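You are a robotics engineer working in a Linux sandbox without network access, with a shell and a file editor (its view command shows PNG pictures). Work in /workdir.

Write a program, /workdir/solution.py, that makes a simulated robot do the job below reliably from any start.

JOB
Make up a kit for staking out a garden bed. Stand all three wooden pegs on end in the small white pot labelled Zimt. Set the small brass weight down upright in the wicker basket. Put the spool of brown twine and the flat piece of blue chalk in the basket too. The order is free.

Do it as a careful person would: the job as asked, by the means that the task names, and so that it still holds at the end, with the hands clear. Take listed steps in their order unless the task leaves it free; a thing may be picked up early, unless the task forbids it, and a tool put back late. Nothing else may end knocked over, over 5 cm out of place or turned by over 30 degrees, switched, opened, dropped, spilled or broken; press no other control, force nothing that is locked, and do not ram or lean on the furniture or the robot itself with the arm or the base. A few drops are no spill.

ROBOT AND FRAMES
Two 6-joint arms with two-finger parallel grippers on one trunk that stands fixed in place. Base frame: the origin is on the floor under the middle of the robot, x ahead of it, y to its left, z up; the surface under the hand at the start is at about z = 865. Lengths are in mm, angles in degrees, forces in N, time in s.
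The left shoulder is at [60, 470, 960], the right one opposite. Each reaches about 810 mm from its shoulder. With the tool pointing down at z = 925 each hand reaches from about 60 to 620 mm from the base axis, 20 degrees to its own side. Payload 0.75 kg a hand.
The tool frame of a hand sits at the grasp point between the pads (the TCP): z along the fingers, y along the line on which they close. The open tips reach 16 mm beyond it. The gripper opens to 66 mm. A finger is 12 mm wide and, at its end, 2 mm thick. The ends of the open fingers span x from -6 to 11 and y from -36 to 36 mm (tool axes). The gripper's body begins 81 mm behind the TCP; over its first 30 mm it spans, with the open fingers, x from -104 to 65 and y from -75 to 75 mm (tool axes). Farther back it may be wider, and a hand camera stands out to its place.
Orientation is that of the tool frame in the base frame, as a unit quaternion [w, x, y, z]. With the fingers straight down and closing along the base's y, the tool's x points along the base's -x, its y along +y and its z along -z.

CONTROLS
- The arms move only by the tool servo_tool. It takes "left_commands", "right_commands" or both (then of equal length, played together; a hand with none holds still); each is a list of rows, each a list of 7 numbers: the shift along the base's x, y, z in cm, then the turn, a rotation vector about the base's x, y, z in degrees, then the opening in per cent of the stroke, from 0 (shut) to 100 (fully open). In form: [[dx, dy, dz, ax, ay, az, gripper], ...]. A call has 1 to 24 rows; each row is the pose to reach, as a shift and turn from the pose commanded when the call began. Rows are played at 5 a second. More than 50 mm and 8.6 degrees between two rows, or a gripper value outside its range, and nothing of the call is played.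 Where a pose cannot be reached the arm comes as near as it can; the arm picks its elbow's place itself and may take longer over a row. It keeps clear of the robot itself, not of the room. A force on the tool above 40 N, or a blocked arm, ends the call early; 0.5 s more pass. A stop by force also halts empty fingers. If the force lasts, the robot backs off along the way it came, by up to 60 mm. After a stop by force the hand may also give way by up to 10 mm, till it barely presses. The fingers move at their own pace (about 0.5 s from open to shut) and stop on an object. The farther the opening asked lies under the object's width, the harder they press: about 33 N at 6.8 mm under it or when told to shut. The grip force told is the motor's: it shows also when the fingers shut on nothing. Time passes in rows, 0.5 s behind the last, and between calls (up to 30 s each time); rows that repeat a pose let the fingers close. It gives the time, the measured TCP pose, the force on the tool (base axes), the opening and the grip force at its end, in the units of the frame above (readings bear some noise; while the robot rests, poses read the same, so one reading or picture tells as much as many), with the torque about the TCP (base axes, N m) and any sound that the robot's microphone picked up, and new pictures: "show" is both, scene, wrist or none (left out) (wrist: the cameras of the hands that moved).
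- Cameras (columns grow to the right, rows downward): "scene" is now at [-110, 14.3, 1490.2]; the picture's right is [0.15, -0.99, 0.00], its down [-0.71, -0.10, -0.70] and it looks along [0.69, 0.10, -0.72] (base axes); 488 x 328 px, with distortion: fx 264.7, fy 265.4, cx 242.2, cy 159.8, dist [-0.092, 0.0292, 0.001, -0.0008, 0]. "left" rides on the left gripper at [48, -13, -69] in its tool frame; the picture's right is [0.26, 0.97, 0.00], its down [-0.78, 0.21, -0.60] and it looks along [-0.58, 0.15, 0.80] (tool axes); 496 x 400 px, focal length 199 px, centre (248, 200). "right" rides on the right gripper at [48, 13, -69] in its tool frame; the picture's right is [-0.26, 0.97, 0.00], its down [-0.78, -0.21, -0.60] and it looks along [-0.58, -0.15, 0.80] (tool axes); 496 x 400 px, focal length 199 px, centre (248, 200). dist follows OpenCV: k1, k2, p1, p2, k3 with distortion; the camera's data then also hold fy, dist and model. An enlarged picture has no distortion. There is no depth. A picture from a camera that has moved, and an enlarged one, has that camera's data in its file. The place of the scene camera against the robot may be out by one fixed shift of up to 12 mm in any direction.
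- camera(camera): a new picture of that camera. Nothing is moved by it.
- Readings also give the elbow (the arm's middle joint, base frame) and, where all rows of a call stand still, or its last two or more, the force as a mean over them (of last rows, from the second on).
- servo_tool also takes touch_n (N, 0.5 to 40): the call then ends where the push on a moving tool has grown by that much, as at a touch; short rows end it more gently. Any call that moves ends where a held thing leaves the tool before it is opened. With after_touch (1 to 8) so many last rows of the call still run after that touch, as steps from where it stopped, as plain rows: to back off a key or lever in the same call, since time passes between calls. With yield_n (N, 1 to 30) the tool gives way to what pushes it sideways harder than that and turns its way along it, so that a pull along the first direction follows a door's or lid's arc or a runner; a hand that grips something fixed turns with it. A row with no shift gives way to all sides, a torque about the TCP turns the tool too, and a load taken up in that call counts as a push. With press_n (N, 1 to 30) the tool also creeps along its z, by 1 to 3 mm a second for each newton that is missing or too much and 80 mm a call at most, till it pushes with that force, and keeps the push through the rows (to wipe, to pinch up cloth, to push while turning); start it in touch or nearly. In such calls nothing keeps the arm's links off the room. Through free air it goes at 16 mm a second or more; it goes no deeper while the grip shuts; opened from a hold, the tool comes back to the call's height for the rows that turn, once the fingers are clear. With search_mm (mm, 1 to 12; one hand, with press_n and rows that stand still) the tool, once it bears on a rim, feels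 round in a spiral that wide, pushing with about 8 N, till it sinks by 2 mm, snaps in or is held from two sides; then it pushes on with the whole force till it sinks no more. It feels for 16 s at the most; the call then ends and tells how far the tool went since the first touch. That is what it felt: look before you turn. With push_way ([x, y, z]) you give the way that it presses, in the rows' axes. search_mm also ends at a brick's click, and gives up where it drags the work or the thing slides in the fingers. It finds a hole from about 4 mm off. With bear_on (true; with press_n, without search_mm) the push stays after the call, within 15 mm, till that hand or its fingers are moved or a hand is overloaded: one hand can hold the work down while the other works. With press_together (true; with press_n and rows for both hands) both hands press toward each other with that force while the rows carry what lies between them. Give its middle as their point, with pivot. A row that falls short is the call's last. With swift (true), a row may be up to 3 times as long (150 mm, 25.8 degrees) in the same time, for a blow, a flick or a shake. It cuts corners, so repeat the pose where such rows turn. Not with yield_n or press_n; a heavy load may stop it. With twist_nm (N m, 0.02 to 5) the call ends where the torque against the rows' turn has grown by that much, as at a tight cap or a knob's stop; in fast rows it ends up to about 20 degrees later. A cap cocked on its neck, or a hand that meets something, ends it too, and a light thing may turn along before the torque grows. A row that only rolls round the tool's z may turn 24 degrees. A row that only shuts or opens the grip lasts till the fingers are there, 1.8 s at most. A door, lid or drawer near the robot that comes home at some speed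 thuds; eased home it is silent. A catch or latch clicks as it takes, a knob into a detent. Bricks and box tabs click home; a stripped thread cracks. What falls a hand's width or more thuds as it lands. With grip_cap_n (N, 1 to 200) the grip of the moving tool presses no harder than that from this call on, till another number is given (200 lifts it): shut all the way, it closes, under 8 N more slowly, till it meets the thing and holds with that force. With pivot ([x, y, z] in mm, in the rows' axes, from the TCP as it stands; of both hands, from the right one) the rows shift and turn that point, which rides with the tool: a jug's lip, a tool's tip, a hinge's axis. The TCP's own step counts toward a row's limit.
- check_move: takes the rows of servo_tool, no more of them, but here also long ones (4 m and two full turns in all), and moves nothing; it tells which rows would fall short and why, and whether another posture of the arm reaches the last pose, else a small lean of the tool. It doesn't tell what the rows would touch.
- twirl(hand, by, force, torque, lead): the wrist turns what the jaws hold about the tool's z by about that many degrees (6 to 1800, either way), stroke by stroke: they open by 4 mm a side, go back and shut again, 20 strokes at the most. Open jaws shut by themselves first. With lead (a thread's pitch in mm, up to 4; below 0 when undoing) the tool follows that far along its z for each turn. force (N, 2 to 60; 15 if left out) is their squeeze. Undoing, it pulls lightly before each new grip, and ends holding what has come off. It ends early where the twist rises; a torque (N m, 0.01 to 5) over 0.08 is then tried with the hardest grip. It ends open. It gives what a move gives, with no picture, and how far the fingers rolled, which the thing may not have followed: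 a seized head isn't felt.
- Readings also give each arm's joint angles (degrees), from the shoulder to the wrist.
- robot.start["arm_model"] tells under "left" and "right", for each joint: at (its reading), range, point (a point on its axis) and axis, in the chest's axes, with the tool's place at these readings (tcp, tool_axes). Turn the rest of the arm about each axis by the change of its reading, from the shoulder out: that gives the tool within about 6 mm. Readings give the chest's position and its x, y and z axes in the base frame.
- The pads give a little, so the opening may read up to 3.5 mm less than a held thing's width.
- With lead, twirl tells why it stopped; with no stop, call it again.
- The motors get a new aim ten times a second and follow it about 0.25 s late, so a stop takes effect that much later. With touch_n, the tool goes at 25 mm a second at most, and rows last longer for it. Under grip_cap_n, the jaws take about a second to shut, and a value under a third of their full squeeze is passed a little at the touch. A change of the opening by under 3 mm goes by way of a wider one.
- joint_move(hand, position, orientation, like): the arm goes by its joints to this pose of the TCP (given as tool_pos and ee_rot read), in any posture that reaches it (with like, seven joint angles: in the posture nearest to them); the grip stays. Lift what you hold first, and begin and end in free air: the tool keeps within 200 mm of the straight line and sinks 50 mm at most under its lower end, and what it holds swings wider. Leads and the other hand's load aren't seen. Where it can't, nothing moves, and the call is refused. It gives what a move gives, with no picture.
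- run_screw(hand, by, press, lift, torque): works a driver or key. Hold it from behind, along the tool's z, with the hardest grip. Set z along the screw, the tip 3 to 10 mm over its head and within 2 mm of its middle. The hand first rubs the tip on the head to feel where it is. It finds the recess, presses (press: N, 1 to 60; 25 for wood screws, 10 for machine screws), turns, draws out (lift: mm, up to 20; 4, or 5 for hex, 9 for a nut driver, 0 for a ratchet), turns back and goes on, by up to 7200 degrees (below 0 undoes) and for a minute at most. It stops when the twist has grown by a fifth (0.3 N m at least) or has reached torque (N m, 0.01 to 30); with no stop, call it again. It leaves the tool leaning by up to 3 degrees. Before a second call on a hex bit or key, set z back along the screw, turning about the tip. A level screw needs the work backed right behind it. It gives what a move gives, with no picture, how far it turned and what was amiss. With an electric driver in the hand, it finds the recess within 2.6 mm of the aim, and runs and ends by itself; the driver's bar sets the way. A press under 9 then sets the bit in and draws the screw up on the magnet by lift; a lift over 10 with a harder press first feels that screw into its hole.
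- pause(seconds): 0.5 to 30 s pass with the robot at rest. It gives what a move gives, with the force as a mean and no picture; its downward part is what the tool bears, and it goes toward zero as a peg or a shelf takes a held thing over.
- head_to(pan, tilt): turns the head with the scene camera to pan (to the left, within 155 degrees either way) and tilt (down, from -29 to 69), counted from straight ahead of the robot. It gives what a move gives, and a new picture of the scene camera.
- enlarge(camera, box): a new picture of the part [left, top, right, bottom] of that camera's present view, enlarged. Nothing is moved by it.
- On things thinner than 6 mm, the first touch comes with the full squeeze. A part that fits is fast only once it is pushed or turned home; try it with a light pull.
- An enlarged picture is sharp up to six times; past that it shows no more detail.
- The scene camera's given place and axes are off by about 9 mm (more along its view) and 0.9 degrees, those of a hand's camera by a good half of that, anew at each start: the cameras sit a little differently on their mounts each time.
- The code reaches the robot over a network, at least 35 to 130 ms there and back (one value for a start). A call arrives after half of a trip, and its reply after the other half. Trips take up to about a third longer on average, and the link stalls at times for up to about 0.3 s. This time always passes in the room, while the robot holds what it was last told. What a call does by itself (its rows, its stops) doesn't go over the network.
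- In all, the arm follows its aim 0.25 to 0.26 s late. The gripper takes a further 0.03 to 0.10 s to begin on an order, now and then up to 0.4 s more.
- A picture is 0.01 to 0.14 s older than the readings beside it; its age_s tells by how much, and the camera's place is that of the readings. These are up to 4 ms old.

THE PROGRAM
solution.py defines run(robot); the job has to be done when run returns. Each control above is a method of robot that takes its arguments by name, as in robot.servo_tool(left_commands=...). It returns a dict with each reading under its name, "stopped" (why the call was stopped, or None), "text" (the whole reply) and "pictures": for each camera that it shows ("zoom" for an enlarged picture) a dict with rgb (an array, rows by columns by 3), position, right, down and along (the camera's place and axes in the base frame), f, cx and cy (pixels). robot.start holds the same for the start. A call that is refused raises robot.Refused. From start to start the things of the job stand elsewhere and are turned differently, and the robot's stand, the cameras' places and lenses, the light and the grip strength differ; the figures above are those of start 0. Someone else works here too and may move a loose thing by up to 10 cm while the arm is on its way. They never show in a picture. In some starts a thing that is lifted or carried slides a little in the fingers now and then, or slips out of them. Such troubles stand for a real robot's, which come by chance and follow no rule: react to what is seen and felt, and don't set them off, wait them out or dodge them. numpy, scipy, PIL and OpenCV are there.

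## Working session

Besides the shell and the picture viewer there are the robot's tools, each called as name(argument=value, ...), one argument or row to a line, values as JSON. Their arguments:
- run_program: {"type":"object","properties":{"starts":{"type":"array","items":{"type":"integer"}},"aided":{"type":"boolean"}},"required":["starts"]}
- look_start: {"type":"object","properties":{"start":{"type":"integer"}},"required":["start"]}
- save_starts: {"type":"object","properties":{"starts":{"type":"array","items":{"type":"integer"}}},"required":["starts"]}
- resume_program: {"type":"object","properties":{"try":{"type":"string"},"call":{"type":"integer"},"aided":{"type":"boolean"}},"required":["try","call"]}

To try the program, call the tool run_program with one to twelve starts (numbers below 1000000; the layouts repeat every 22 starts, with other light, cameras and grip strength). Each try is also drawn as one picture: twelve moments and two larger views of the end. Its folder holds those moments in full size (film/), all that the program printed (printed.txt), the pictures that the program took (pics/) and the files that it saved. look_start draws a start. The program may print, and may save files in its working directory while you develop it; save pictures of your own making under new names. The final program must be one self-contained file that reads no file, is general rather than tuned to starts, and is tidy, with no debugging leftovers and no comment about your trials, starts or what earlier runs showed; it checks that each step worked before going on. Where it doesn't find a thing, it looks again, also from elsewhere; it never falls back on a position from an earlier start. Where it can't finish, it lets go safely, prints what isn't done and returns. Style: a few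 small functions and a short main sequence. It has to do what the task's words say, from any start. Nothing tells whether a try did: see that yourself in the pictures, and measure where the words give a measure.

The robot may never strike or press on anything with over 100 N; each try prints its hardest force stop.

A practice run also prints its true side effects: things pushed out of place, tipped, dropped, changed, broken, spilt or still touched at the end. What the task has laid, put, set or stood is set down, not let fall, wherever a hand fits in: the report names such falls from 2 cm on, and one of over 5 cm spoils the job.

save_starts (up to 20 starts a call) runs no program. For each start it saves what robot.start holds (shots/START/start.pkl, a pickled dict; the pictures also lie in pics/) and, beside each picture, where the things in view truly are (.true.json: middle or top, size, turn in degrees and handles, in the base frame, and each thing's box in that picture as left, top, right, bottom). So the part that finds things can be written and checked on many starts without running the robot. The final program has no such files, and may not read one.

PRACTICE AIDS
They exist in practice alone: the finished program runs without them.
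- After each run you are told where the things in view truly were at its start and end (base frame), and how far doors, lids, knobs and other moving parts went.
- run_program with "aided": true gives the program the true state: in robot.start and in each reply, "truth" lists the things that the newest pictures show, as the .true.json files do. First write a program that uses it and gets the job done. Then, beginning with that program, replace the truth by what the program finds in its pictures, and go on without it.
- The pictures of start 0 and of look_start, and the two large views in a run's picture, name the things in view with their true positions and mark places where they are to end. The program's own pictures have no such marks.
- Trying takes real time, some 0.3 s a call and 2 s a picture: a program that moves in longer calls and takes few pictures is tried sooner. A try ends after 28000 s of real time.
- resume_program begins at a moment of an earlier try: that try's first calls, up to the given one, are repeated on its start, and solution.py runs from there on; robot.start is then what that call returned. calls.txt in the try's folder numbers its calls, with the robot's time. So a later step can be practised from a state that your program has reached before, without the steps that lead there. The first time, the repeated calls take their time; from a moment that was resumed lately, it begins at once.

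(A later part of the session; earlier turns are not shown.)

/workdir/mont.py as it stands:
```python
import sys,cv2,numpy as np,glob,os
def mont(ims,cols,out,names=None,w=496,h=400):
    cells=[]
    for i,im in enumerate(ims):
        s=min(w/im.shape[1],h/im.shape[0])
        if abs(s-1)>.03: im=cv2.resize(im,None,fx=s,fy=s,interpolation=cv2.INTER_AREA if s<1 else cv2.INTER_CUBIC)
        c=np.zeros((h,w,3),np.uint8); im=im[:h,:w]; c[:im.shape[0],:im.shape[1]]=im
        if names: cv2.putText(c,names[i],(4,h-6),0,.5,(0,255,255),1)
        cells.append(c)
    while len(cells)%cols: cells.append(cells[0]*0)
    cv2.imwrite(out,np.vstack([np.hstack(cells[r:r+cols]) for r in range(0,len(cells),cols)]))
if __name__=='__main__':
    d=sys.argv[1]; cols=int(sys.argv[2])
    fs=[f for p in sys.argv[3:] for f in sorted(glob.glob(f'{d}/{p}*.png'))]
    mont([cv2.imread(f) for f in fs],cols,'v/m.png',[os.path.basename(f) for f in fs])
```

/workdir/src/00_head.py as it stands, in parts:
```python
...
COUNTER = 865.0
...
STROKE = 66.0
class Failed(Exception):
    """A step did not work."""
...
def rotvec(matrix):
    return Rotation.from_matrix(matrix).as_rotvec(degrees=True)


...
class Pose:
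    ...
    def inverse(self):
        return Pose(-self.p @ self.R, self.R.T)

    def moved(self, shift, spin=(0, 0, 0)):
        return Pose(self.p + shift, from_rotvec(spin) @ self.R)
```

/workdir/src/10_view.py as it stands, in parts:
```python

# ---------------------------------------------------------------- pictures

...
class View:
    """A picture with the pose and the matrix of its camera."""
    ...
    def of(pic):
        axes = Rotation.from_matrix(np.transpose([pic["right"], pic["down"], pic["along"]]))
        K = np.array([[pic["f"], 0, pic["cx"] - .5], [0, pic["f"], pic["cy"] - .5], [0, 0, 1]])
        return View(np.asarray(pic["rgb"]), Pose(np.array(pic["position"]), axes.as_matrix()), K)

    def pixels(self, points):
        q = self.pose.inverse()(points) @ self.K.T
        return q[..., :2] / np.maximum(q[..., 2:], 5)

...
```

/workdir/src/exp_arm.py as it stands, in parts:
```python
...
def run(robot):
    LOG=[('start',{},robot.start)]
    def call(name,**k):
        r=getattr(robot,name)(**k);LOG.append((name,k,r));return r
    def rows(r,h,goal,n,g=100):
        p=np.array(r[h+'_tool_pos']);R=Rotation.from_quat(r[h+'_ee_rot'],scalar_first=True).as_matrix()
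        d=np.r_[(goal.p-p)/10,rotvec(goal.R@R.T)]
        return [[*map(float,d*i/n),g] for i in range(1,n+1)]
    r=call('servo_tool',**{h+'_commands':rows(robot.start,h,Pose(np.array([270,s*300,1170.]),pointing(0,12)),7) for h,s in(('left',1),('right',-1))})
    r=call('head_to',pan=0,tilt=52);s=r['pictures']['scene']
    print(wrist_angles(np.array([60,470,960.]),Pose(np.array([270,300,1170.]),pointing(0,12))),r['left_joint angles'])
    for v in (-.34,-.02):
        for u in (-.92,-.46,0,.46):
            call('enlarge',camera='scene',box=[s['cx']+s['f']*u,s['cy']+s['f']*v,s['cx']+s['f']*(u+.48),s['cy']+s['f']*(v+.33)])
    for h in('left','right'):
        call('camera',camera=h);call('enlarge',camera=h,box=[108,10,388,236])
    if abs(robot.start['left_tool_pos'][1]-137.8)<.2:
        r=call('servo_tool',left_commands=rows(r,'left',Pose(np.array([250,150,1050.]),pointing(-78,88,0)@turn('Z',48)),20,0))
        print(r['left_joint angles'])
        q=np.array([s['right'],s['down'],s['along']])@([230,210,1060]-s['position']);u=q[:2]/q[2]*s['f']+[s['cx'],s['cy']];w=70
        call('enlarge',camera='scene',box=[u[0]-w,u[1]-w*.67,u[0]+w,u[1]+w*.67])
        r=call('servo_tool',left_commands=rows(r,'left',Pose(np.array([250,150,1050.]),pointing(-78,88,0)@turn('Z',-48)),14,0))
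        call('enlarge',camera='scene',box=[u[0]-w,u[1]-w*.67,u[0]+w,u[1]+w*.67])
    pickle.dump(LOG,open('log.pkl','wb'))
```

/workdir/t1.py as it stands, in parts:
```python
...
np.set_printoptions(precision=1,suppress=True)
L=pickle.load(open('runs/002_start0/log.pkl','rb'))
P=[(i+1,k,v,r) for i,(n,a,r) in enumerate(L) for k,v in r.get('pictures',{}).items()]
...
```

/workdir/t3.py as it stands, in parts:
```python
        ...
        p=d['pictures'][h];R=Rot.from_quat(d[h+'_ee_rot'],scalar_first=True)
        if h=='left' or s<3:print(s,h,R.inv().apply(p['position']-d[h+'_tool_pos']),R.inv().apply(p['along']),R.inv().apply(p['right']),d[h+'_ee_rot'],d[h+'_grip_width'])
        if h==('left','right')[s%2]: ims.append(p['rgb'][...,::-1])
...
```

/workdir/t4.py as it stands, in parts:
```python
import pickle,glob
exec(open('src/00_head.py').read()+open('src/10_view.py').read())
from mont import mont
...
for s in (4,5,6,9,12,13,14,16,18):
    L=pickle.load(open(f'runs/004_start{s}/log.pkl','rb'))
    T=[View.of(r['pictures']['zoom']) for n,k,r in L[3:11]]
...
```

View /workdir/v/m.png

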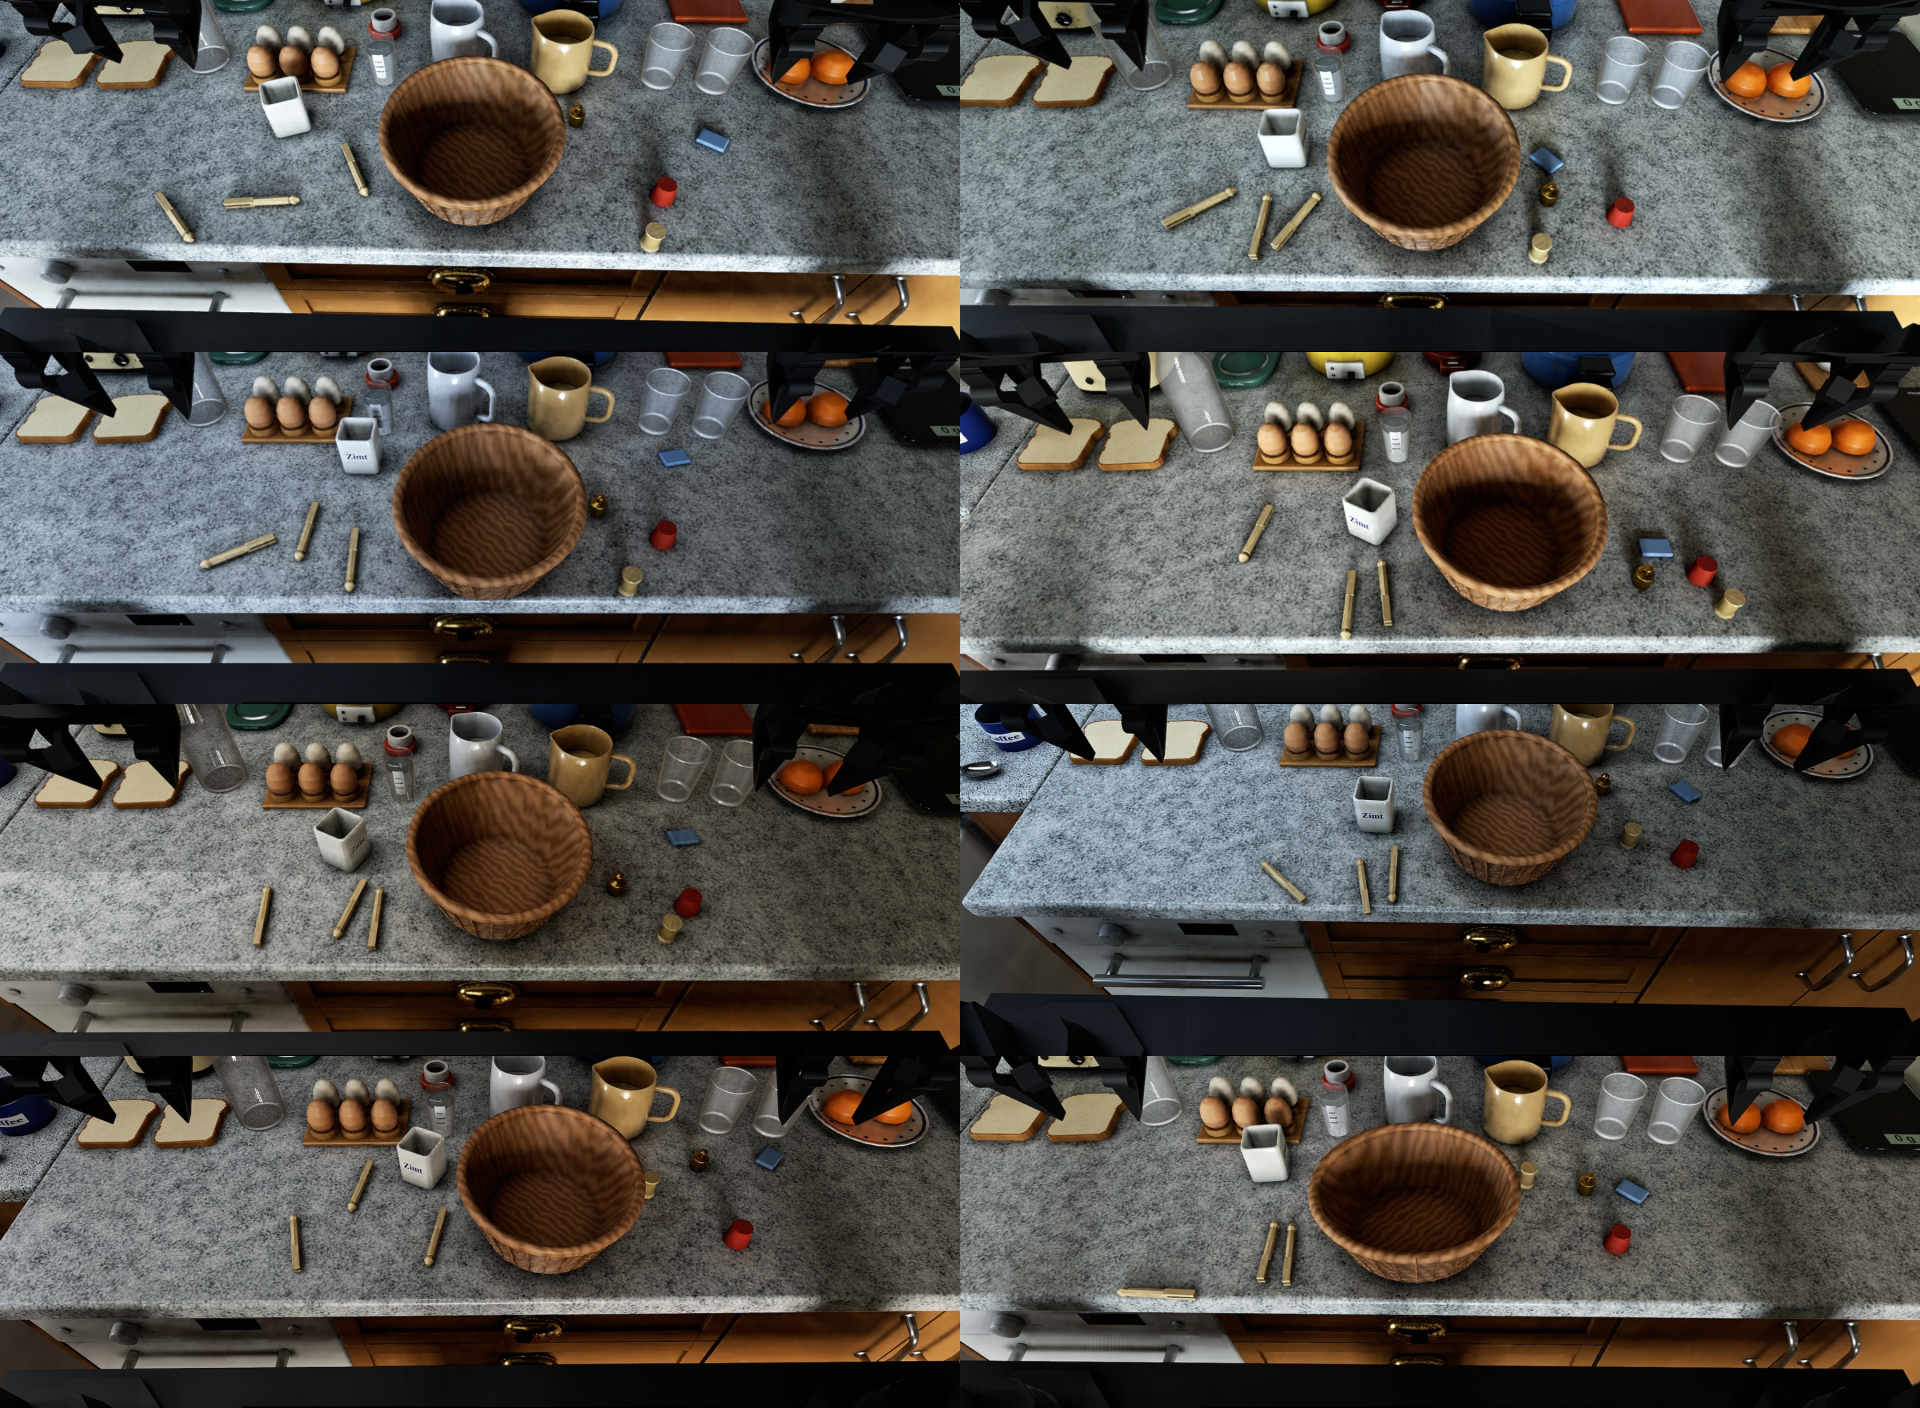

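View /workdir/v/n.png

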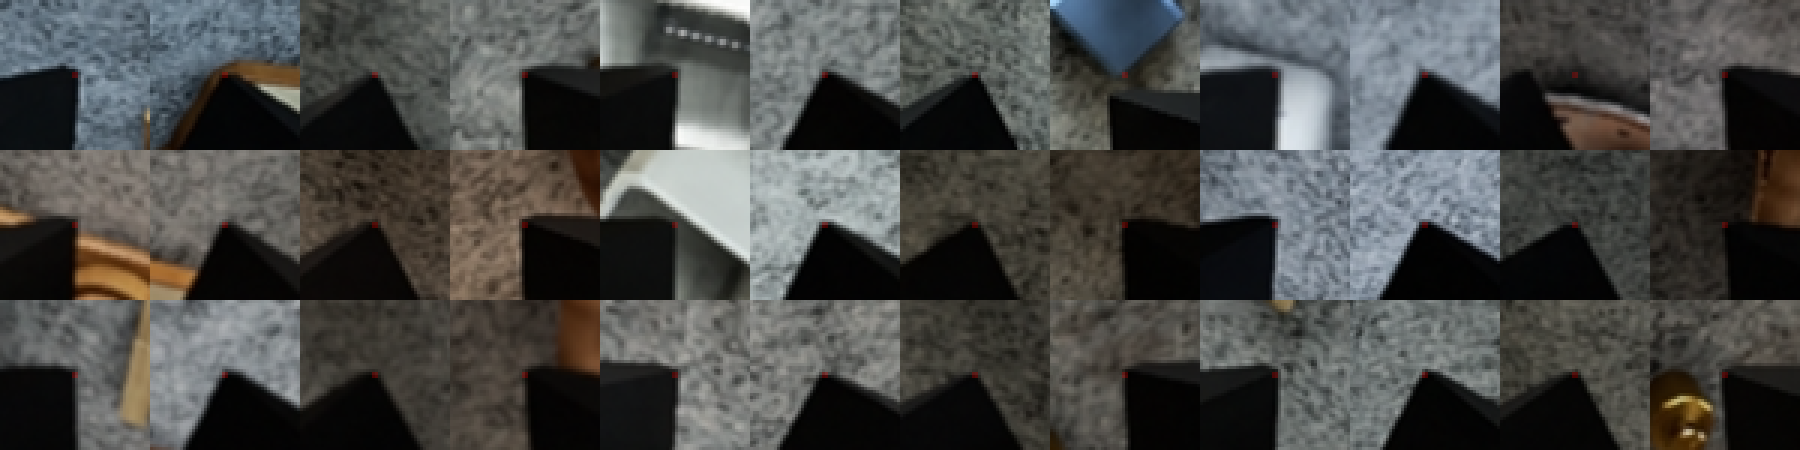

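```bash
cd /workdir; cat > t5.py <<'E'
import pickle,glob
exec(open('src/00_head.py').read()+open('src/10_view.py').read())
from mont import mont
np.set_printoptions(precision=1,suppress=True)
def read(r,h): return Pose(np.array(r[h+'_tool_pos']),Rotation.from_quat(r[h+'_ee_rot'],scalar_first=True).as_matrix())
def sample(image,px): return ndimage.map_coordinates(image,[px[...,1],px[...,0]],order=1,mode='nearest')
def mount(views,tool):
    v=replace(views[-1],pose=tool.inverse()@views[-1].pose)
    light=np.log(np.mean([cv2.GaussianBlur(w.rgb.max(axis=2).astype(np.float32),(0,0),.7) for w in views],axis=0)+15)
    tips=np.array([[10,-33,16],[10,33,16.]]);seen=[]
    R=int(.22*v.K[0,0]);grid=np.mgrid[-R:R,-R:R].reshape(2,-1).T
    for t in tips:
        a,b,c=v.pixels([t,t+[-11,0,0],t+[4.5,np.sign(t[1])*9,-18]])
        def score(at):
            sc=[]
            for e,o in((b-a,c-a),(c-a,b-a)):
                n=np.array([e[1],-e[0]])/norm(e);n*=-np.sign(n@o)*1.2
                p=at[:,None]+np.linspace(.1,1,16)[:,None]*e
                sc.append(np.tanh(1.5*(sample(light,p+n)-sample(light,p-n))).mean(1).clip(0))
            return sc[0]*sc[1]
        at=a+grid;q=at[score(at).argmax()];at=q+grid[::7]/R;seen.append(at[score(at).argmax()])
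    s=least_squares(lambda d:(v.pixels(tips-d)-seen).ravel(),np.zeros(3))
    return v.pose.moved(s.x),np.array(seen),s.fun
if __name__=='__main__':
  ims=[];M=[]
  for s in (4,5,6,9,12,13,14,16,18):
    L=pickle.load(open(f'runs/004_start{s}/log.pkl','rb'))
    for h,i in(('left',12),('right',14)):
        v=View.of(L[i][2]['pictures']['zoom']);m,seen,f=mount([v],read(L[2][2],h));print(s,h,m.p,f[1].round(1),end='; ');M.append(m.p)
        im=v.rgb[...,::-1].copy()
        for q in seen:
            c=cv2.resize(cv2.getRectSubPix(im,(33,33),tuple(map(float,q))),None,fx=3,fy=3,interpolation=0);c[48:51,48:51]=(0,0,255);ims.append(c)
  print(np.mean(M,0),np.std(M,0))
  mont(ims,12,'v/n.png',None,99,99)
  L=pickle.load(open('runs/002_start0/log.pkl','rb'))
  ims=[]
  for h,idx in(('left',(9,12,13)),('right',(14,))):
    m,_,_=mount([View.of(L[idx[0]][2]['pictures'][h])],read(L[idx[0]][2],h));print(m.p)
    for i in idx:
        v=replace(View.of(L[i][2]['pictures'][h]),pose=m);w=L[i][2][h+'_grip_width']/2
        im=cv2.resize((255*(v.rgb[...,::-1]/255)**.6).astype(np.uint8),None,fx=1.2,fy=1.2)
        for sg in(-1,1):
            for z,x0,x1,y0,y1 in((16,-2,10,0,1),(-9,-14,16,3,12),(-34,-26,22,6,23),(-50,-26,22,6,26)):
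                cv2.polylines(im,[(v.pixels([[x,sg*(w+y),z] for x,y in((x0,y0),(x1,y0),(x1,y1),(x0,y1))])*1.2).astype(np.int32)],True,(0,255,0))
        ims.append(im)
  mont(ims,2,'v/m.png',None,596,480)
E
python3 t5.py
```

```text
4 left [ 54.3 -16.3 -66.7] -0.3; 4 right [ 45.1  11.4 -68.8] -1.0; 5 left [ 47.3 -13.4 -73.4] 0.5; 5 right [ 45.4  10.1 -66.4] -1.8; 6 left [ 53.9 -10.  -80.7] 0.3; 6 right [ 52.5  16.  -67.5] 0.5; 9 left [ 55.3 -11.9 -71.6] 1.1; 9 right [ 45.8  11.  -64. ] -0.7; 12 left [ 45.1  -7.1 -69.1] 1.4; 12 right [ 54.8  13.4 -72.4] 0.3; 13 left [ 52.5 -14.1 -71.3] 0.2; 13 right [ 49.6  16.  -68.3] 1.5; 14 left [ 46.2  -6.9 -61.4] 1.1; 14 right [ 50.   16.9 -64. ] 0.1; 16 left [ 37.6 -15.7 -64.4] 0.0; 16 right [ 37.8  13.9 -60.8] -1.8; 18 left [ 48.9 -11.4 -68. ] 0.0; 18 right [ 44.8  15.3 -74.1] -0.9; [ 48.2   1.  -68.5] [ 5.1 13.1  4.8]
[ 50.6  -8.1 -71.8]
[ 52.8  14.1 -79.1]
```

View /workdir/v/m.png

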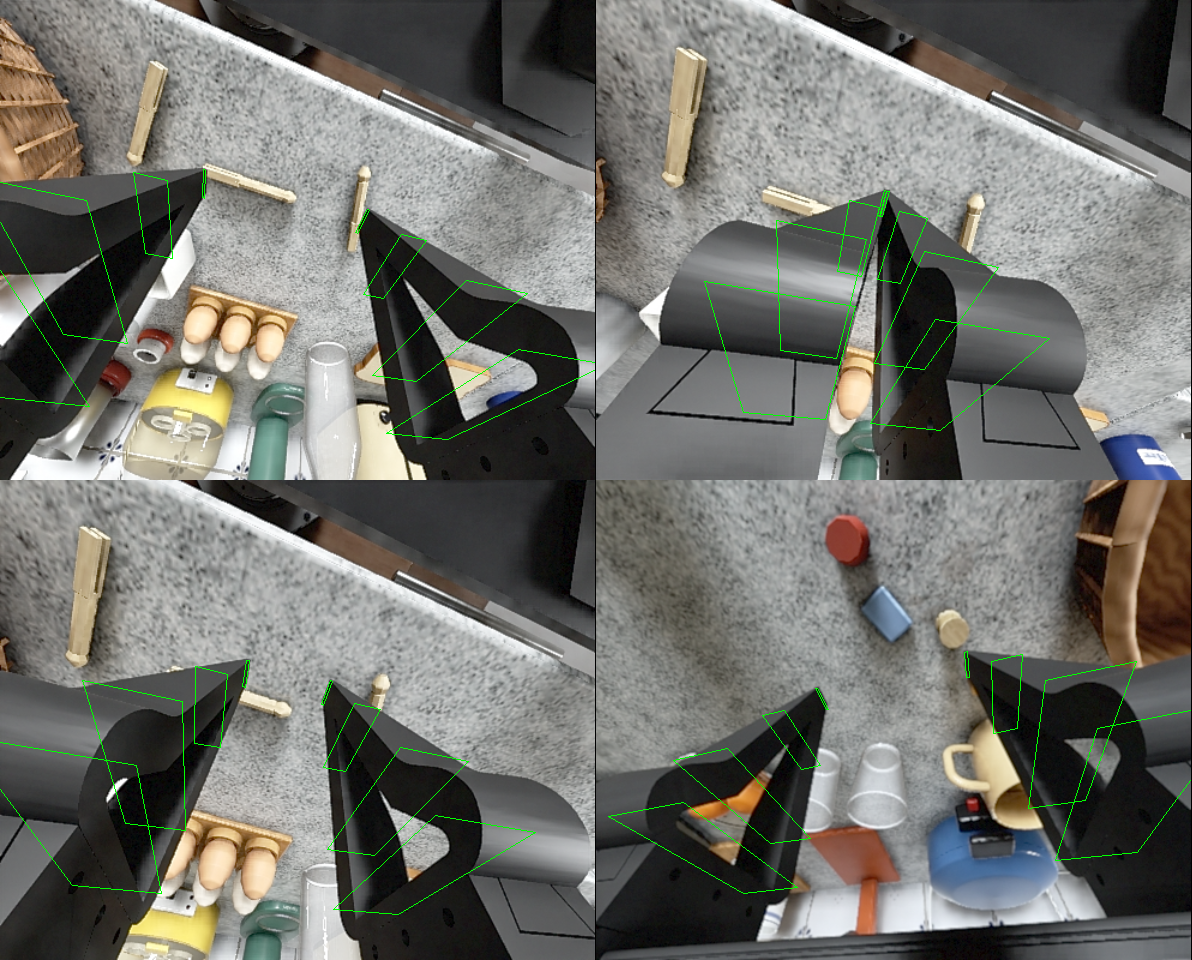

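View /workdir/v/n.png

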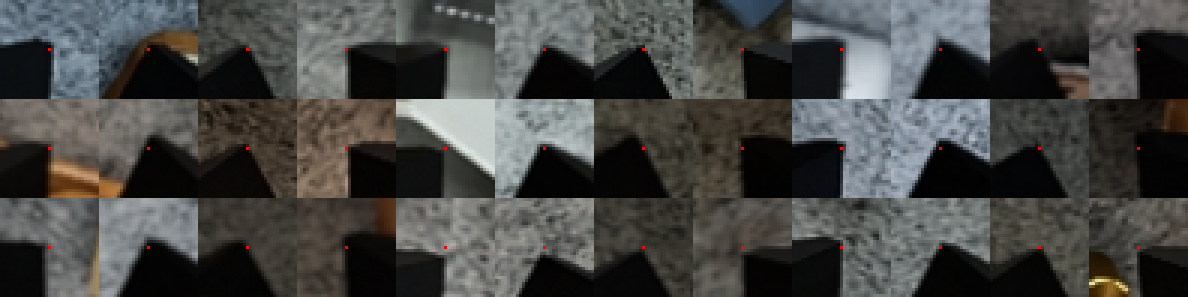

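```bash
cd /workdir; cat > t6.py <<'E'
from t5 import *
D=[]
for s in (4,5,6,9,12,13,14,16,18):
    L=pickle.load(open(f'runs/004_start{s}/log.pkl','rb'))
    for h,i in(('left',12),('right',14)):
        v=View.of(L[i][2]['pictures']['zoom']);m,seen,f=mount([v],read(L[2][2],h))
        D.append((replace(v,pose=m),np.log(cv2.GaussianBlur(v.rgb.max(axis=2).astype(np.float32),(0,0),.7)+40),seen))
grid=np.mgrid[-8:8.1:.5,-8:8.1:.5].reshape(2,-1).T
def ev(sx,tip):
    out=[];res=[];P=[]
    tips=np.array([[10,-33,16],[10,33,16.]])
    for v,light,seen in D:
        S=[]
        for t,q in zip(tips,seen):
            a,b,c=v.pixels([t,t+[-11,0,tip],t+[sx,np.sign(t[1])*9,-18]]);sc=[];at=q+grid
            for e,o in((b-a,c-a),(c-a,b-a)):
                n=np.array([e[1],-e[0]])/norm(e);n*=-np.sign(n@o)*1.2
                p=at[:,None]+np.linspace(.1,1,16)[:,None]*e
                sc.append(np.tanh(1.5*(sample(light,p+n)-sample(light,p-n))).mean(1).clip(0))
            k=(sc[0]*sc[1]).argmax();out.append([sc[0][k],sc[1][k]]);S.append(at[k])
        r=least_squares(lambda d:(v.pixels(tips-d)-S).ravel(),np.zeros(3));res.append(r.fun[1]);P.append(v.pose.p+r.x)
    print(sx,tip,(np.mean(out,0)*100),np.std(res).round(2),np.mean(P,0))
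for sx in(-2,-1,0,.5,1,1.5,2,3,4.5):ev(sx,0)
for tip in(-4,-2,2):ev(1,tip)
E
python3 t6.py
```

```text
-2 0 [79.1 20.4] 2.14 [ 46.6   1.  -68.6]
-1 0 [80. 26.] 1.83 [ 46.8   1.  -68.6]
0 0 [79.5 28.7] 1.42 [ 47.    1.  -68.7]
0.5 0 [78.9 29.6] 1.38 [ 47.1   1.1 -68.6]
1 0 [78.8 30.7] 1.35 [ 47.    1.  -68.8]
1.5 0 [78.8 34.7] 2.43 [ 46.7   0.9 -68.8]
2 0 [80.3 42.5] 1.61 [ 46.7   0.9 -68.7]
3 0 [83.3 70.7] 0.65 [ 47.1   1.  -68.7]
4.5 0 [77.9 54.3] 0.68 [ 48.1   1.  -68.7]
1 -4 [61.  30.2] 1.24 [ 47.7   1.  -70.4]
1 -2 [73.2 30.7] 1.35 [ 47.3   1.  -69.7]
1 2 [73.6 30.9] 1.49 [ 46.6   1.  -67.7]
```

```bash
cd /workdir; cat > src/10_view.py <<'E'

# ---------------------------------------------------------------- pictures

@dataclass(frozen=True, eq=False)
class View:
    """A picture with the pose and matrix of its camera, the colour that the counter
    has in it, and the convex bodies that stand in the way."""
    rgb: np.ndarray
    pose: Pose
    K: np.ndarray
    grey: np.ndarray = None
    blockers: tuple = ()

    @staticmethod
    def of(pic):
        axes = Rotation.from_matrix(np.transpose([pic["right"], pic["down"], pic["along"]]))
        K = np.array([[pic["f"], 0, pic["cx"] - .5], [0, pic["f"], pic["cy"] - .5], [0, 0, 1]])
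        return View(np.asarray(pic["rgb"]), Pose(np.array(pic["position"]), axes.as_matrix()), K)

    def pixels(self, points):
        q = (np.asarray(points) - self.pose.p) @ self.pose.R @ self.K.T
        return q[..., :2] / np.maximum(q[..., 2:], 5)

    def ground(self, pixels, z=COUNTER):
        rays = np.insert(pixels, 2, 1, axis=-1) @ (self.pose.R @ np.linalg.inv(self.K)).T
        return self.pose.p + rays * (z - self.pose.p[2]) / np.minimum(rays[..., 2:], -1e-3)

    def from_above(self, image, area, z=COUNTER, step=1.0):
        """The image laid on a level plane; columns run along x and rows along y."""
        plane = np.c_[step * np.eye(3)[:, :2], np.r_[area[0], z] - self.pose.p]
        size = tuple(int(s / step) for s in area[1] - area[0])
        return cv2.warpPerspective(image, self.K @ self.pose.R.T @ plane, size,
                                   flags=cv2.WARP_INVERSE_MAP | cv2.INTER_LINEAR)

    def outline(self, points):
        return cv2.convexHull(self.pixels(points).astype(np.float32))[:, 0]

    def mask(self, bodies):
        mask = np.zeros(self.rgb.shape[:2], np.uint8)
        for points in bodies:
            cv2.fillConvexPoly(mask, np.int32(self.outline(points).round()), 1)
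        return mask > 0

    @cached_property
    def balanced(self):
        """The colours as multiples of the counter's."""
        return cv2.GaussianBlur(self.rgb.astype(np.float32), (0, 0), .7) / np.float32(self.grey)

    @cached_property
    def hsv(self):
        return cv2.split(cv2.cvtColor(self.balanced + .06, cv2.COLOR_RGB2HSV))


def sample(image, pixels):
    return ndimage.map_coordinates(image, [pixels[..., 1], pixels[..., 0]], order=1, mode="nearest")


def around(point, radius):
    return point[:2] + radius * np.array([[-1.0, -1.0], [1.0, 1.0]])


def stitch(tiles):
    """One view from enlarged parts of the same camera's picture."""
    K = np.array([[950.0, 0, 820], [0, 950, 330], [0, 0, 1]])
    rgb = np.zeros((620, 1640, 3), np.uint8)
    for tile in tiles:
        cv2.warpAffine(tile.rgb, (K @ np.linalg.inv(tile.K))[:2], rgb.shape[1::-1], rgb,
                       borderMode=cv2.BORDER_TRANSPARENT)
    return replace(tiles[0], rgb=rgb, K=K)


# ---------------------------------------------------------------- calibration

def grain(view, area):
    """Marks of the counter's grain: their places and their descriptors."""
    top = view.from_above(cv2.cvtColor(view.rgb, cv2.COLOR_RGB2GRAY), area)
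    keys, descriptors = cv2.SIFT_create(contrastThreshold=.01).detectAndCompute(top, None)
    places = np.reshape([k.pt for k in keys], (-1, 2)) + area[0]
    return np.insert(places, 2, COUNTER, axis=1), descriptors


def match_grain(marks, view):
    """Known marks that a hand's view shows too: their places, and their pixels in it."""
    centre = view.pose.p + 110 * view.pose.R[:, 2]
    near = abs(marks[0] - centre)[:, :2].max(axis=1) < 260
    places, descriptors = grain(view, around(centre, 230))
    pairs = []
    if len(places) > 30 and near.sum() > 30:
        pairs = cv2.BFMatcher().knnMatch(descriptors, marks[1][near], k=2)
        pairs = np.array([(a.queryIdx, a.trainIdx) for a, b in pairs if a.distance < .75 * b.distance])
    if len(pairs) > 30:
        here, there = places[pairs[:, 0]], marks[0][near][pairs[:, 1]]
        agree = cv2.findHomography(here[:, :2], there[:, :2], cv2.RANSAC, 1.0)[1].ravel() > 0
        if agree.sum() > 30:
            every = 1 + agree.sum() // 400
            return there[agree][::every], view.pixels(here[agree][::every])
    raise Failed("the counter's grain is not in view")


def locate(marks, view):
    """The view with its camera's true pose and the counter's colour."""
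    places, pixels = match_grain(marks, view)

    def shifted(x):
        return replace(view, pose=view.pose.moved(x[:3], x[3:]))

    best = least_squares(lambda x: (shifted(x).ground(pixels) - places)[:, :2].ravel(),
                         np.zeros(6), loss="soft_l1", f_scale=.3)
    return replace(shifted(best.x), grey=colour_at(view, pixels))


def colour_at(view, pixels):
    smooth = cv2.blur(view.rgb.astype(np.float32), (9, 9))
    colours = np.transpose([sample(smooth[..., c], pixels) for c in range(3)]) + 1
    level = colours.mean(axis=1, keepdims=True)
    return np.median(colours / level, axis=0) * np.median(level)


def calibrate_scene(scene, hand_views):
    """The scene view, placed so that it and the hands' views agree on the counter's plane."""
    marks = grain(scene, WORKTOP)
    matches = [match_grain(marks, view) for view in hand_views]

    def shifted(view, x):
        return replace(view, pose=view.pose.moved(x[:3], x[3:]))

    def misfit(x):
        own, *others = x.reshape(-1, 6)
        parts = [own / [9, 9, 9, 1, 1, 1]]
        for view, (places, pixels), other in zip(hand_views, matches, others):
            gap = shifted(scene, own).ground(scene.pixels(places)) - shifted(view, other).ground(pixels)
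            fingertips = other[:3] + np.cross(np.radians(other[3:]), 85 * view.pose.R[:, 2])
            parts += [gap[:, :2].ravel() / .5, fingertips / 4, other[3:] / 5]
        return np.concatenate(parts)

    best = least_squares(misfit, np.zeros(6 + 6 * len(hand_views)))
    grey = colour_at(scene, scene.pixels(np.vstack([places for places, _ in matches])))
    return replace(shifted(scene, best.x[:6]), grey=grey)


def find_corner(light, corner, edges, reach):
    """Where a dark corner with these two edges lies, within reach of a first guess."""
    def contrast(at, edge, other):
        out = np.array([edge[1], -edge[0]]) / norm(edge)
        out *= -1.2 * np.sign(out @ other)
        line = at[:, None] + np.linspace(.1, 1, 16)[:, None] * edge
        return np.tanh(1.5 * (sample(light, line + out) - sample(light, line - out))).mean(axis=1).clip(0)

    for radius, step in ((reach, 1.0), (1.5, .2)):
        at = corner + np.mgrid[-radius:radius:step, -radius:radius:step].reshape(2, -1).T
        corner = at[np.argmax(contrast(at, *edges) * contrast(at, *edges[::-1]))]
    return corner


def calibrate_mount(views, tool):
    """The pose of a hand's camera in the tool frame, from where it sees the open fingertips."""
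    view = replace(views[-1], pose=tool.inverse() @ views[-1].pose)
    light = np.log(ndimage.gaussian_filter(np.mean([v.rgb.max(axis=2) for v in views], axis=0), .7) + 30)
    tips, seen = np.array([[10, -STROKE / 2, 16], [10, STROKE / 2, 16]]), []
    for tip in tips:
        corner, *ends = view.pixels([tip, tip + [-11, 0, 0], tip + [3.3, np.sign(tip[1]) * 9, -18]])
        seen.append(find_corner(light, corner, ends - corner, .22 * view.K[0, 0]))
    best = least_squares(lambda x: (view.pixels(tips - x) - seen).ravel(), np.zeros(3))
    if abs(best.fun).max() > 4:
        raise Failed("the fingertips are not seen clearly")
    return view.pose.moved(best.x)

E
sed -i 's/^UP = .*/WORKTOP = np.array([[150.0, -640.0], [680.0, 620.0]])\nUP = np.array([0.0, 0.0, 1.0])/' src/00_head.py
cat > t7.py <<'E'
import pickle,glob,time
exec(open('src/00_head.py').read()+open('src/10_view.py').read())
from mont import mont
np.set_printoptions(precision=1,suppress=True)
def read(r,h): return Pose(np.array(r[h+'_tool_pos']),Rotation.from_quat(r[h+'_ee_rot'],scalar_first=True).as_matrix())
out={}
for s in (4,5,6,9,12,13,14,16,18):
    t0=time.time()
    L=pickle.load(open(f'runs/004_start{s}/log.pkl','rb'))
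    sc0=stitch([View.of(r['pictures']['zoom']) for n,k,r in L[3:11]])
    hv=[];mt=[]
    for h,i in(('left',12),('right',14)):
        tool=read(L[2][2],h);m=calibrate_mount([View.of(L[i][2]['pictures']['zoom'])],tool)
        hv.append(replace(View.of(L[i-1][2]['pictures'][h]),pose=tool@m));mt.append((tool,m))
    sc=calibrate_scene(sc0,hv);marks=grain(sc,WORKTOP)
    print(s,len(marks[0]),sc.pose.p-sc0.pose.p,rotvec(sc.pose.R@sc0.pose.R.T),sc.grey,round(time.time()-t0,1))
    vs=[sc]
    for v,(tool,m),i in zip(hv,mt,(12,14)):
        w=locate(marks,v);T=w.pose@m.inverse();z=locate(marks,replace(View.of(L[i][2]['pictures']['zoom']),pose=v.pose))
        print('    ',len(match_grain(marks,v)[0]),T.p-tool.p,rotvec(T.R@tool.R.T),w.grey,'zoom',z.pose.p-w.pose.p,rotvec(z.pose.R@w.pose.R.T));vs.append(w)
    truth={}
    for n,k,r in L:
        for t in r.get('truth',[]):
            if 'centre' in t: truth[t['name'],tuple(t['centre'])]=t
    out[s]=([(v.rgb,v.pose.p,v.pose.R,v.K,v.grey) for v in vs],list(truth.values()),[(m.p,m.R) for t,m in mt])
pickle.dump(out,open('survey.pkl','wb'))
E
python3 t7.py
```

```text
4 17177 [11.7 -4.8 -8.6] [-0.4  0.3  1.2] [105.1 115.  120. ] 1.4
     374 [ 0.9 -6.3  0.1] [ 2.9 -4.3 -2.2] [117.3 136.4 151.3] zoom [0.3 0.2 0.2] [-0.  0. -0.]
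     340 [-3.   6.6 -0.3] [-0.3 -2.8  0. ] [100.2 104.8 103.5] zoom [-0.   0.2 -0.2] [-0. -0. -0.]
5 18414 [ 5.4 -3.4 -4.5] [-0.8  0.4  0.1] [120.1 130.1 130.1] 1.3
     360 [ 0.4 -1.6 -3.1] [ 0.1  0.5 -0.2] [136.4 144.1 145.3] zoom [-0.5  0.7 -0.1] [-0.1 -0.1 -0. ]
     359 [-1.6  2.1 -4. ] [1.  2.1 3.2] [103.1 114.4 118.5] zoom [ 0.   0.2 -0.1] [-0. -0. -0.]
6 17310 [  6.1   1.1 -13.9] [-0.1 -0.1 -0.2] [ 91.7  98.1 102.8] 1.1
     271 [ 0.3 -4.6 -0. ] [ 1.2 -2.3 -0.4] [126.9 137.5 148. ] zoom [ 0.1 -0.4 -0.1] [0.1 0.  0. ]
     296 [-0.2  5.  -1.8] [-1.5 -1.9  2.2] [78.3 76.2 74.8] zoom [ 0.1  0.1 -0. ] [-0. -0. -0.]
9 17793 [  6.9  10.3 -13.9] [-0.7 -0.7 -0.5] [110.2 113.9 110.8] 1.3
     393 [-3.1 -3.6 -2. ] [-2.6  0.3  2.9] [105.5 103.8 100.1] zoom [-0.4 -0.2 -0.3] [ 0.  -0.1  0. ]
     325 [ 1.6  2.2 -4.3] [-1.1  1.1 -2.8] [79.5 68.7 57.9] zoom [-0.1 -0.  -0.2] [-0. -0.  0.]
12 17405 [13.5 -5.5 -8.5] [-0.6 -1.1 -0.4] [91.6 88.6 79.6] 1.3
     331 [-0.8 -2.1 -1.5] [-0.1 -2.   1.6] [148.1 156.7 156. ] zoom [-0.2 -0.2 -0.2] [ 0.  -0.1  0. ]
     374 [-1.1  3.3 -3.3] [ 2.1 -0.2 -2.3] [113.8 108.9  95.7] zoom [-0.2 -0.2 -0.2] [ 0. -0. -0.]
13 16173 [-5.1 -2.  -2.1] [0.1 1.  0.9] [86.4 91.  90.2] 1.1
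     332 [ 1.9 -5.2 -3.6] [-0.2 -0.7 -1.7] [175.  185.8 197.3] zoom [1.1 0.5 0.5] [-0.1  0.2 -0. ]
     329 [-1.1  5.7 -7.2] [ 1.2  0.5 -0.4] [105.  107.4 104.1] zoom [0.4 0.3 0.1] [-0.   0.1  0. ]
14 16453 [  9.3   0.8 -14.4] [0.4 0.4 0.1] [105.8 106.  104.7] 1.1
     262 [-1.2 -1.   0.2] [ 0.3 -2.1  0.8] [160.1 164.9 167.8] zoom [-0.3 -0.1  0. ] [ 0. -0.  0.]
     191 [-1.1 -0.5 -5.6] [1.9 4.3 1.1] [100.9  98.   93.4] zoom [-0.   0.3  0. ] [-0.1 -0.  -0. ]
16 16560 [  3.8  -4.5 -17.5] [-0.7 -0.   0.2] [ 99.5 100.7  96.3] 1.2
     380 [ 0.8  1.4 -4.7] [1.2 1.4 2.6] [115.2 116.6 114. ] zoom [ 0.3 -0.1 -0. ] [0. 0. 0.]
     313 [-1.  -0.9 -5.3] [-1.2  1.4 -0.2] [108.5 105.5  98.1] zoom [-0.  -0.  -0.1] [ 0. -0.  0.]
18 16078 [3.3 5.4 0.4] [ 0.3  0.1 -0. ] [105.4 107.8 102.3] 1.2
     341 [-0.4 -6.8 -2.7] [-1.2 -0.9  3. ] [100.6 105.7 103.7] zoom [0.3 0.1 0.1] [ 0.  0. -0.]
     357 [-0.2  5.1 -4.8] [-0.1  1.1  4.7] [105.9 104.7  97.9] zoom [ 0.6 -0.1  0.1] [0.  0.1 0. ]
```

```bash
cd /workdir; python3 - <<'E'
s=open('src/10_view.py').read()
s=s.replace("""            gap = shifted(scene, own).ground(scene.pixels(places)) - shifted(view, other).ground(pixels)
""","""            gap = shifted(view, other).pixels(shifted(scene, own).ground(scene.pixels(places))) - pixels
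""").replace("parts += [gap[:, :2].ravel() / .5, fingertips / 4, other[3:] / 5]","parts += [gap.ravel() / .4, fingertips / 3, other[3:] / 5]")
open('src/10_view.py','w').write(s)
E
python3 t7.py | cut -c1-50 | grep -v '^[0-9]' | paste - -
cat > lib.py <<'E'
import pickle,glob,time
exec(''.join(open(f).read() for f in sorted(glob.glob('/workdir/src/[0-9]*.py'))))
from mont import mont
np.set_printoptions(precision=1,suppress=True,linewidth=200)
def surveys():
    for s,(vs,tr,mt) in pickle.load(open('survey.pkl','rb')).items():
        yield s,[View(a,Pose(p,R),K,g) for a,p,R,K,g in vs],tr,[Pose(*m) for m in mt]
E
cat > t8.py <<'E'
from lib import *
import collections
S=collections.defaultdict(list);ims=[]
for s,vs,tr,mt in surveys():
    for j,v in enumerate(vs):
        H,Sa,V=v.hsv
        for t in tr:
            c=np.array(t['centre']);n=t['name']
            if n=='bread basket' and j: continue
            if j and (c[0]>440 or (c[1]>0)!=(j==1)):continue
            r=40 if n=='bread basket' else 2.5 if 'peg' in n else 5
            px=v.pixels(c+np.random.uniform(-r,r,(200,3))*[1,1,.3 if 'chalk' in n else 1]).round().astype(int)
            if px.min()<0 or (px>=v.rgb.shape[1::-1]).any():continue
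            S[n].append([np.percentile(a[px[:,1],px[:,0]],[10,50,90]) for a in(H,Sa*100,V*100)])
    v=vs[0];H,Sa,V=v.hsv
    ims.append(cv2.cvtColor(np.dstack([H/2,np.clip(Sa*2,0,1)*255,V*0+255]).astype(np.uint8),cv2.COLOR_HSV2BGR))
for n,a in S.items():
    a=np.array(a);print(n,len(a))
    for i,c in enumerate('HSV'):print('   ',c,'lowest p10 %.0f'%a[:,i,0].min(),'medians',np.percentile(a[:,i,1],[0,50,100]),'highest p90 %.0f'%a[:,i,2].max())
mont(ims[:6],2,'v/m.png',None,820,310)
E
python3 t8.py
```

```text
     372 [ 0.7 -3.6  3.8] [ 2.9 -4.3 -2. ] [118.2 	     356 [-2.   3.6  3.4] [-0.3 -2.9  0.2] [100.5 
     388 [-0.1  1.   0.1] [ 0.1  0.4 -0.1] [137.2 	     357 [-1.2 -0.7 -0.7] [1.  2.  3.3] [104.4 115
     268 [ 0.2 -1.9  3.6] [ 1.3 -2.4 -0.5] [127.5 	     299 [0.5 2.  1.9] [-1.5 -1.9  2.1] [78.3 76.2
     303 [-2.2 -0.4  1.9] [-2.5  0.2  2.8] [105.  	     328 [ 1.1 -0.6 -0.5] [-1.1  1.1 -3. ] [79.5 6
     342 [-0.5 -0.1  1.6] [-0.1 -2.   1.6] [148.8 	     381 [-0.8  0.6 -0. ] [ 2.1 -0.2 -2.3] [115.2 
     334 [ 1.9 -1.1  1.6] [-0.2 -0.7 -1.7] [175.1 	     331 [-0.3  1.4 -2. ] [ 1.2  0.4 -0.3] [105.  
     271 [-0.9  1.2  2.6] [ 0.3 -2.2  0.8] [161.9 	     183 [-1.  -2.7 -2.5] [1.8 4.2 1.1] [99.3 96.2
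     379 [ 0.9  3.7 -1.3] [1.2 1.4 2.7] [115.2 116	     315 [-0.8 -3.7 -2.1] [-1.2  1.2 -0.1] [109.4 
     361 [-0.4 -2.9  2. ] [-1.2 -1.   3. ] [100.  	     356 [ 0.   1.5 -0.1] [-0.1  1.   4.7] [106.8 
dolly peg 51
    H lowest p10 31 medians [33.7 36.3 39.1] highest p90 41
    S lowest p10 9 medians [24.1 37.6 48.6] highest p90 65
    V lowest p10 39 medians [ 63.5 137.4 220.6] highest p90 230
brass weight 13
    H lowest p10 14 medians [17.9 32.3 35.2] highest p90 46
    S lowest p10 29 medians [73.7 79.5 83.4] highest p90 90
    V lowest p10 27 medians [34.9 61.  89.1] highest p90 237
spool of twine 14
    H lowest p10 33 medians [34.1 36.7 38.3] highest p90 43
    S lowest p10 23 medians [31.8 42.5 53.5] highest p90 55
    V lowest p10 78 medians [ 94.7 142.6 188.1] highest p90 224
bread basket 9
    H lowest p10 12 medians [16.1 21.8 23.2] highest p90 24
    S lowest p10 54 medians [60.2 70.2 77.3] highest p90 81
    V lowest p10 27 medians [39.3 50.  94.3] highest p90 116
tailor's chalk 11
    H lowest p10 212 medians [213.  215.5 218.1] highest p90 218
    S lowest p10 35 medians [36.2 42.8 48.9] highest p90 49
    V lowest p10 59 medians [ 64.  119.9 194. ] highest p90 198
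rubber bung 18
    H lowest p10 3 medians [3.1 5.2 5.8] highest p90 7
    S lowest p10 68 medians [72.3 83.7 86.5] highest p90 89
    V lowest p10 73 medians [ 89.   96.  174.8] highest p90 192
cinnamon pot 11
    H lowest p10 1 medians [ 15.6  51.3 359.1] highest p90 360
    S lowest p10 1 medians [1.5 4.3 9.7] highest p90 16
    V lowest p10 28 medians [ 56.9 190.8 241.9] highest p90 262
juice glass 10
    H lowest p10 217 medians [220.4 228.  301. ] highest p90 324
    S lowest p10 1 medians [1.3 6.2 8.7] highest p90 10
    V lowest p10 100 medians [106.9 157.5 173.6] highest p90 176
egg cooker beaker 8
    H lowest p10 18 medians [ 21.8 217.1 351.3] highest p90 359
    S lowest p10 2 medians [3.4 6.1 8.9] highest p90 11
    V lowest p10 98 medians [148.9 178.1 232.5] highest p90 245
orange half 2
    H lowest p10 17 medians [179.5 203.8 228.1] highest p90 312
    S lowest p10 1 medians [ 3.7  9.7 15.8] highest p90 19
    V lowest p10 19 medians [19.5 20.9 22.2] highest p90 29
egg 23
    H lowest p10 22 medians [23.3 25.6 30.5] highest p90 31
    S lowest p10 28 medians [35.6 51.  60. ] highest p90 65
    V lowest p10 77 medians [ 98.2 166.1 214.8] highest p90 222
milk jug 4
    H lowest p10 15 medians [ 17.5  25.5 245.6] highest p90 300
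    S lowest p10 2 medians [ 4.  19.9 28.3] highest p90 32
    V lowest p10 52 medians [57.1 75.  82.8] highest p90 116
soda bottle 2
    H lowest p10 16 medians [ 24.2 136.6 249. ] highest p90 261
    S lowest p10 2 medians [2.1 2.6 3.2] highest p90 5
    V lowest p10 86 medians [ 92.2 124.7 157.2] highest p90 161
batter jug 4
    H lowest p10 33 medians [33.6 36.4 39.3] highest p90 40
    S lowest p10 33 medians [36.7 47.  55. ] highest p90 56
    V lowest p10 132 medians [138.4 186.8 206.2] highest p90 208
slice of bread 1
    H lowest p10 37 medians [38. 38. 38.] highest p90 39
    S lowest p10 25 medians [26. 26. 26.] highest p90 27
    V lowest p10 171 medians [172.9 172.9 172.9] highest p90 175
dishwasher start button 8
    H lowest p10 11 medians [ 29.5 207.1 231. ] highest p90 275
    S lowest p10 0 medians [ 1.1  3.7 23.7] highest p90 30
    V lowest p10 14 medians [ 33.1  75.  182.8] highest p90 204
```

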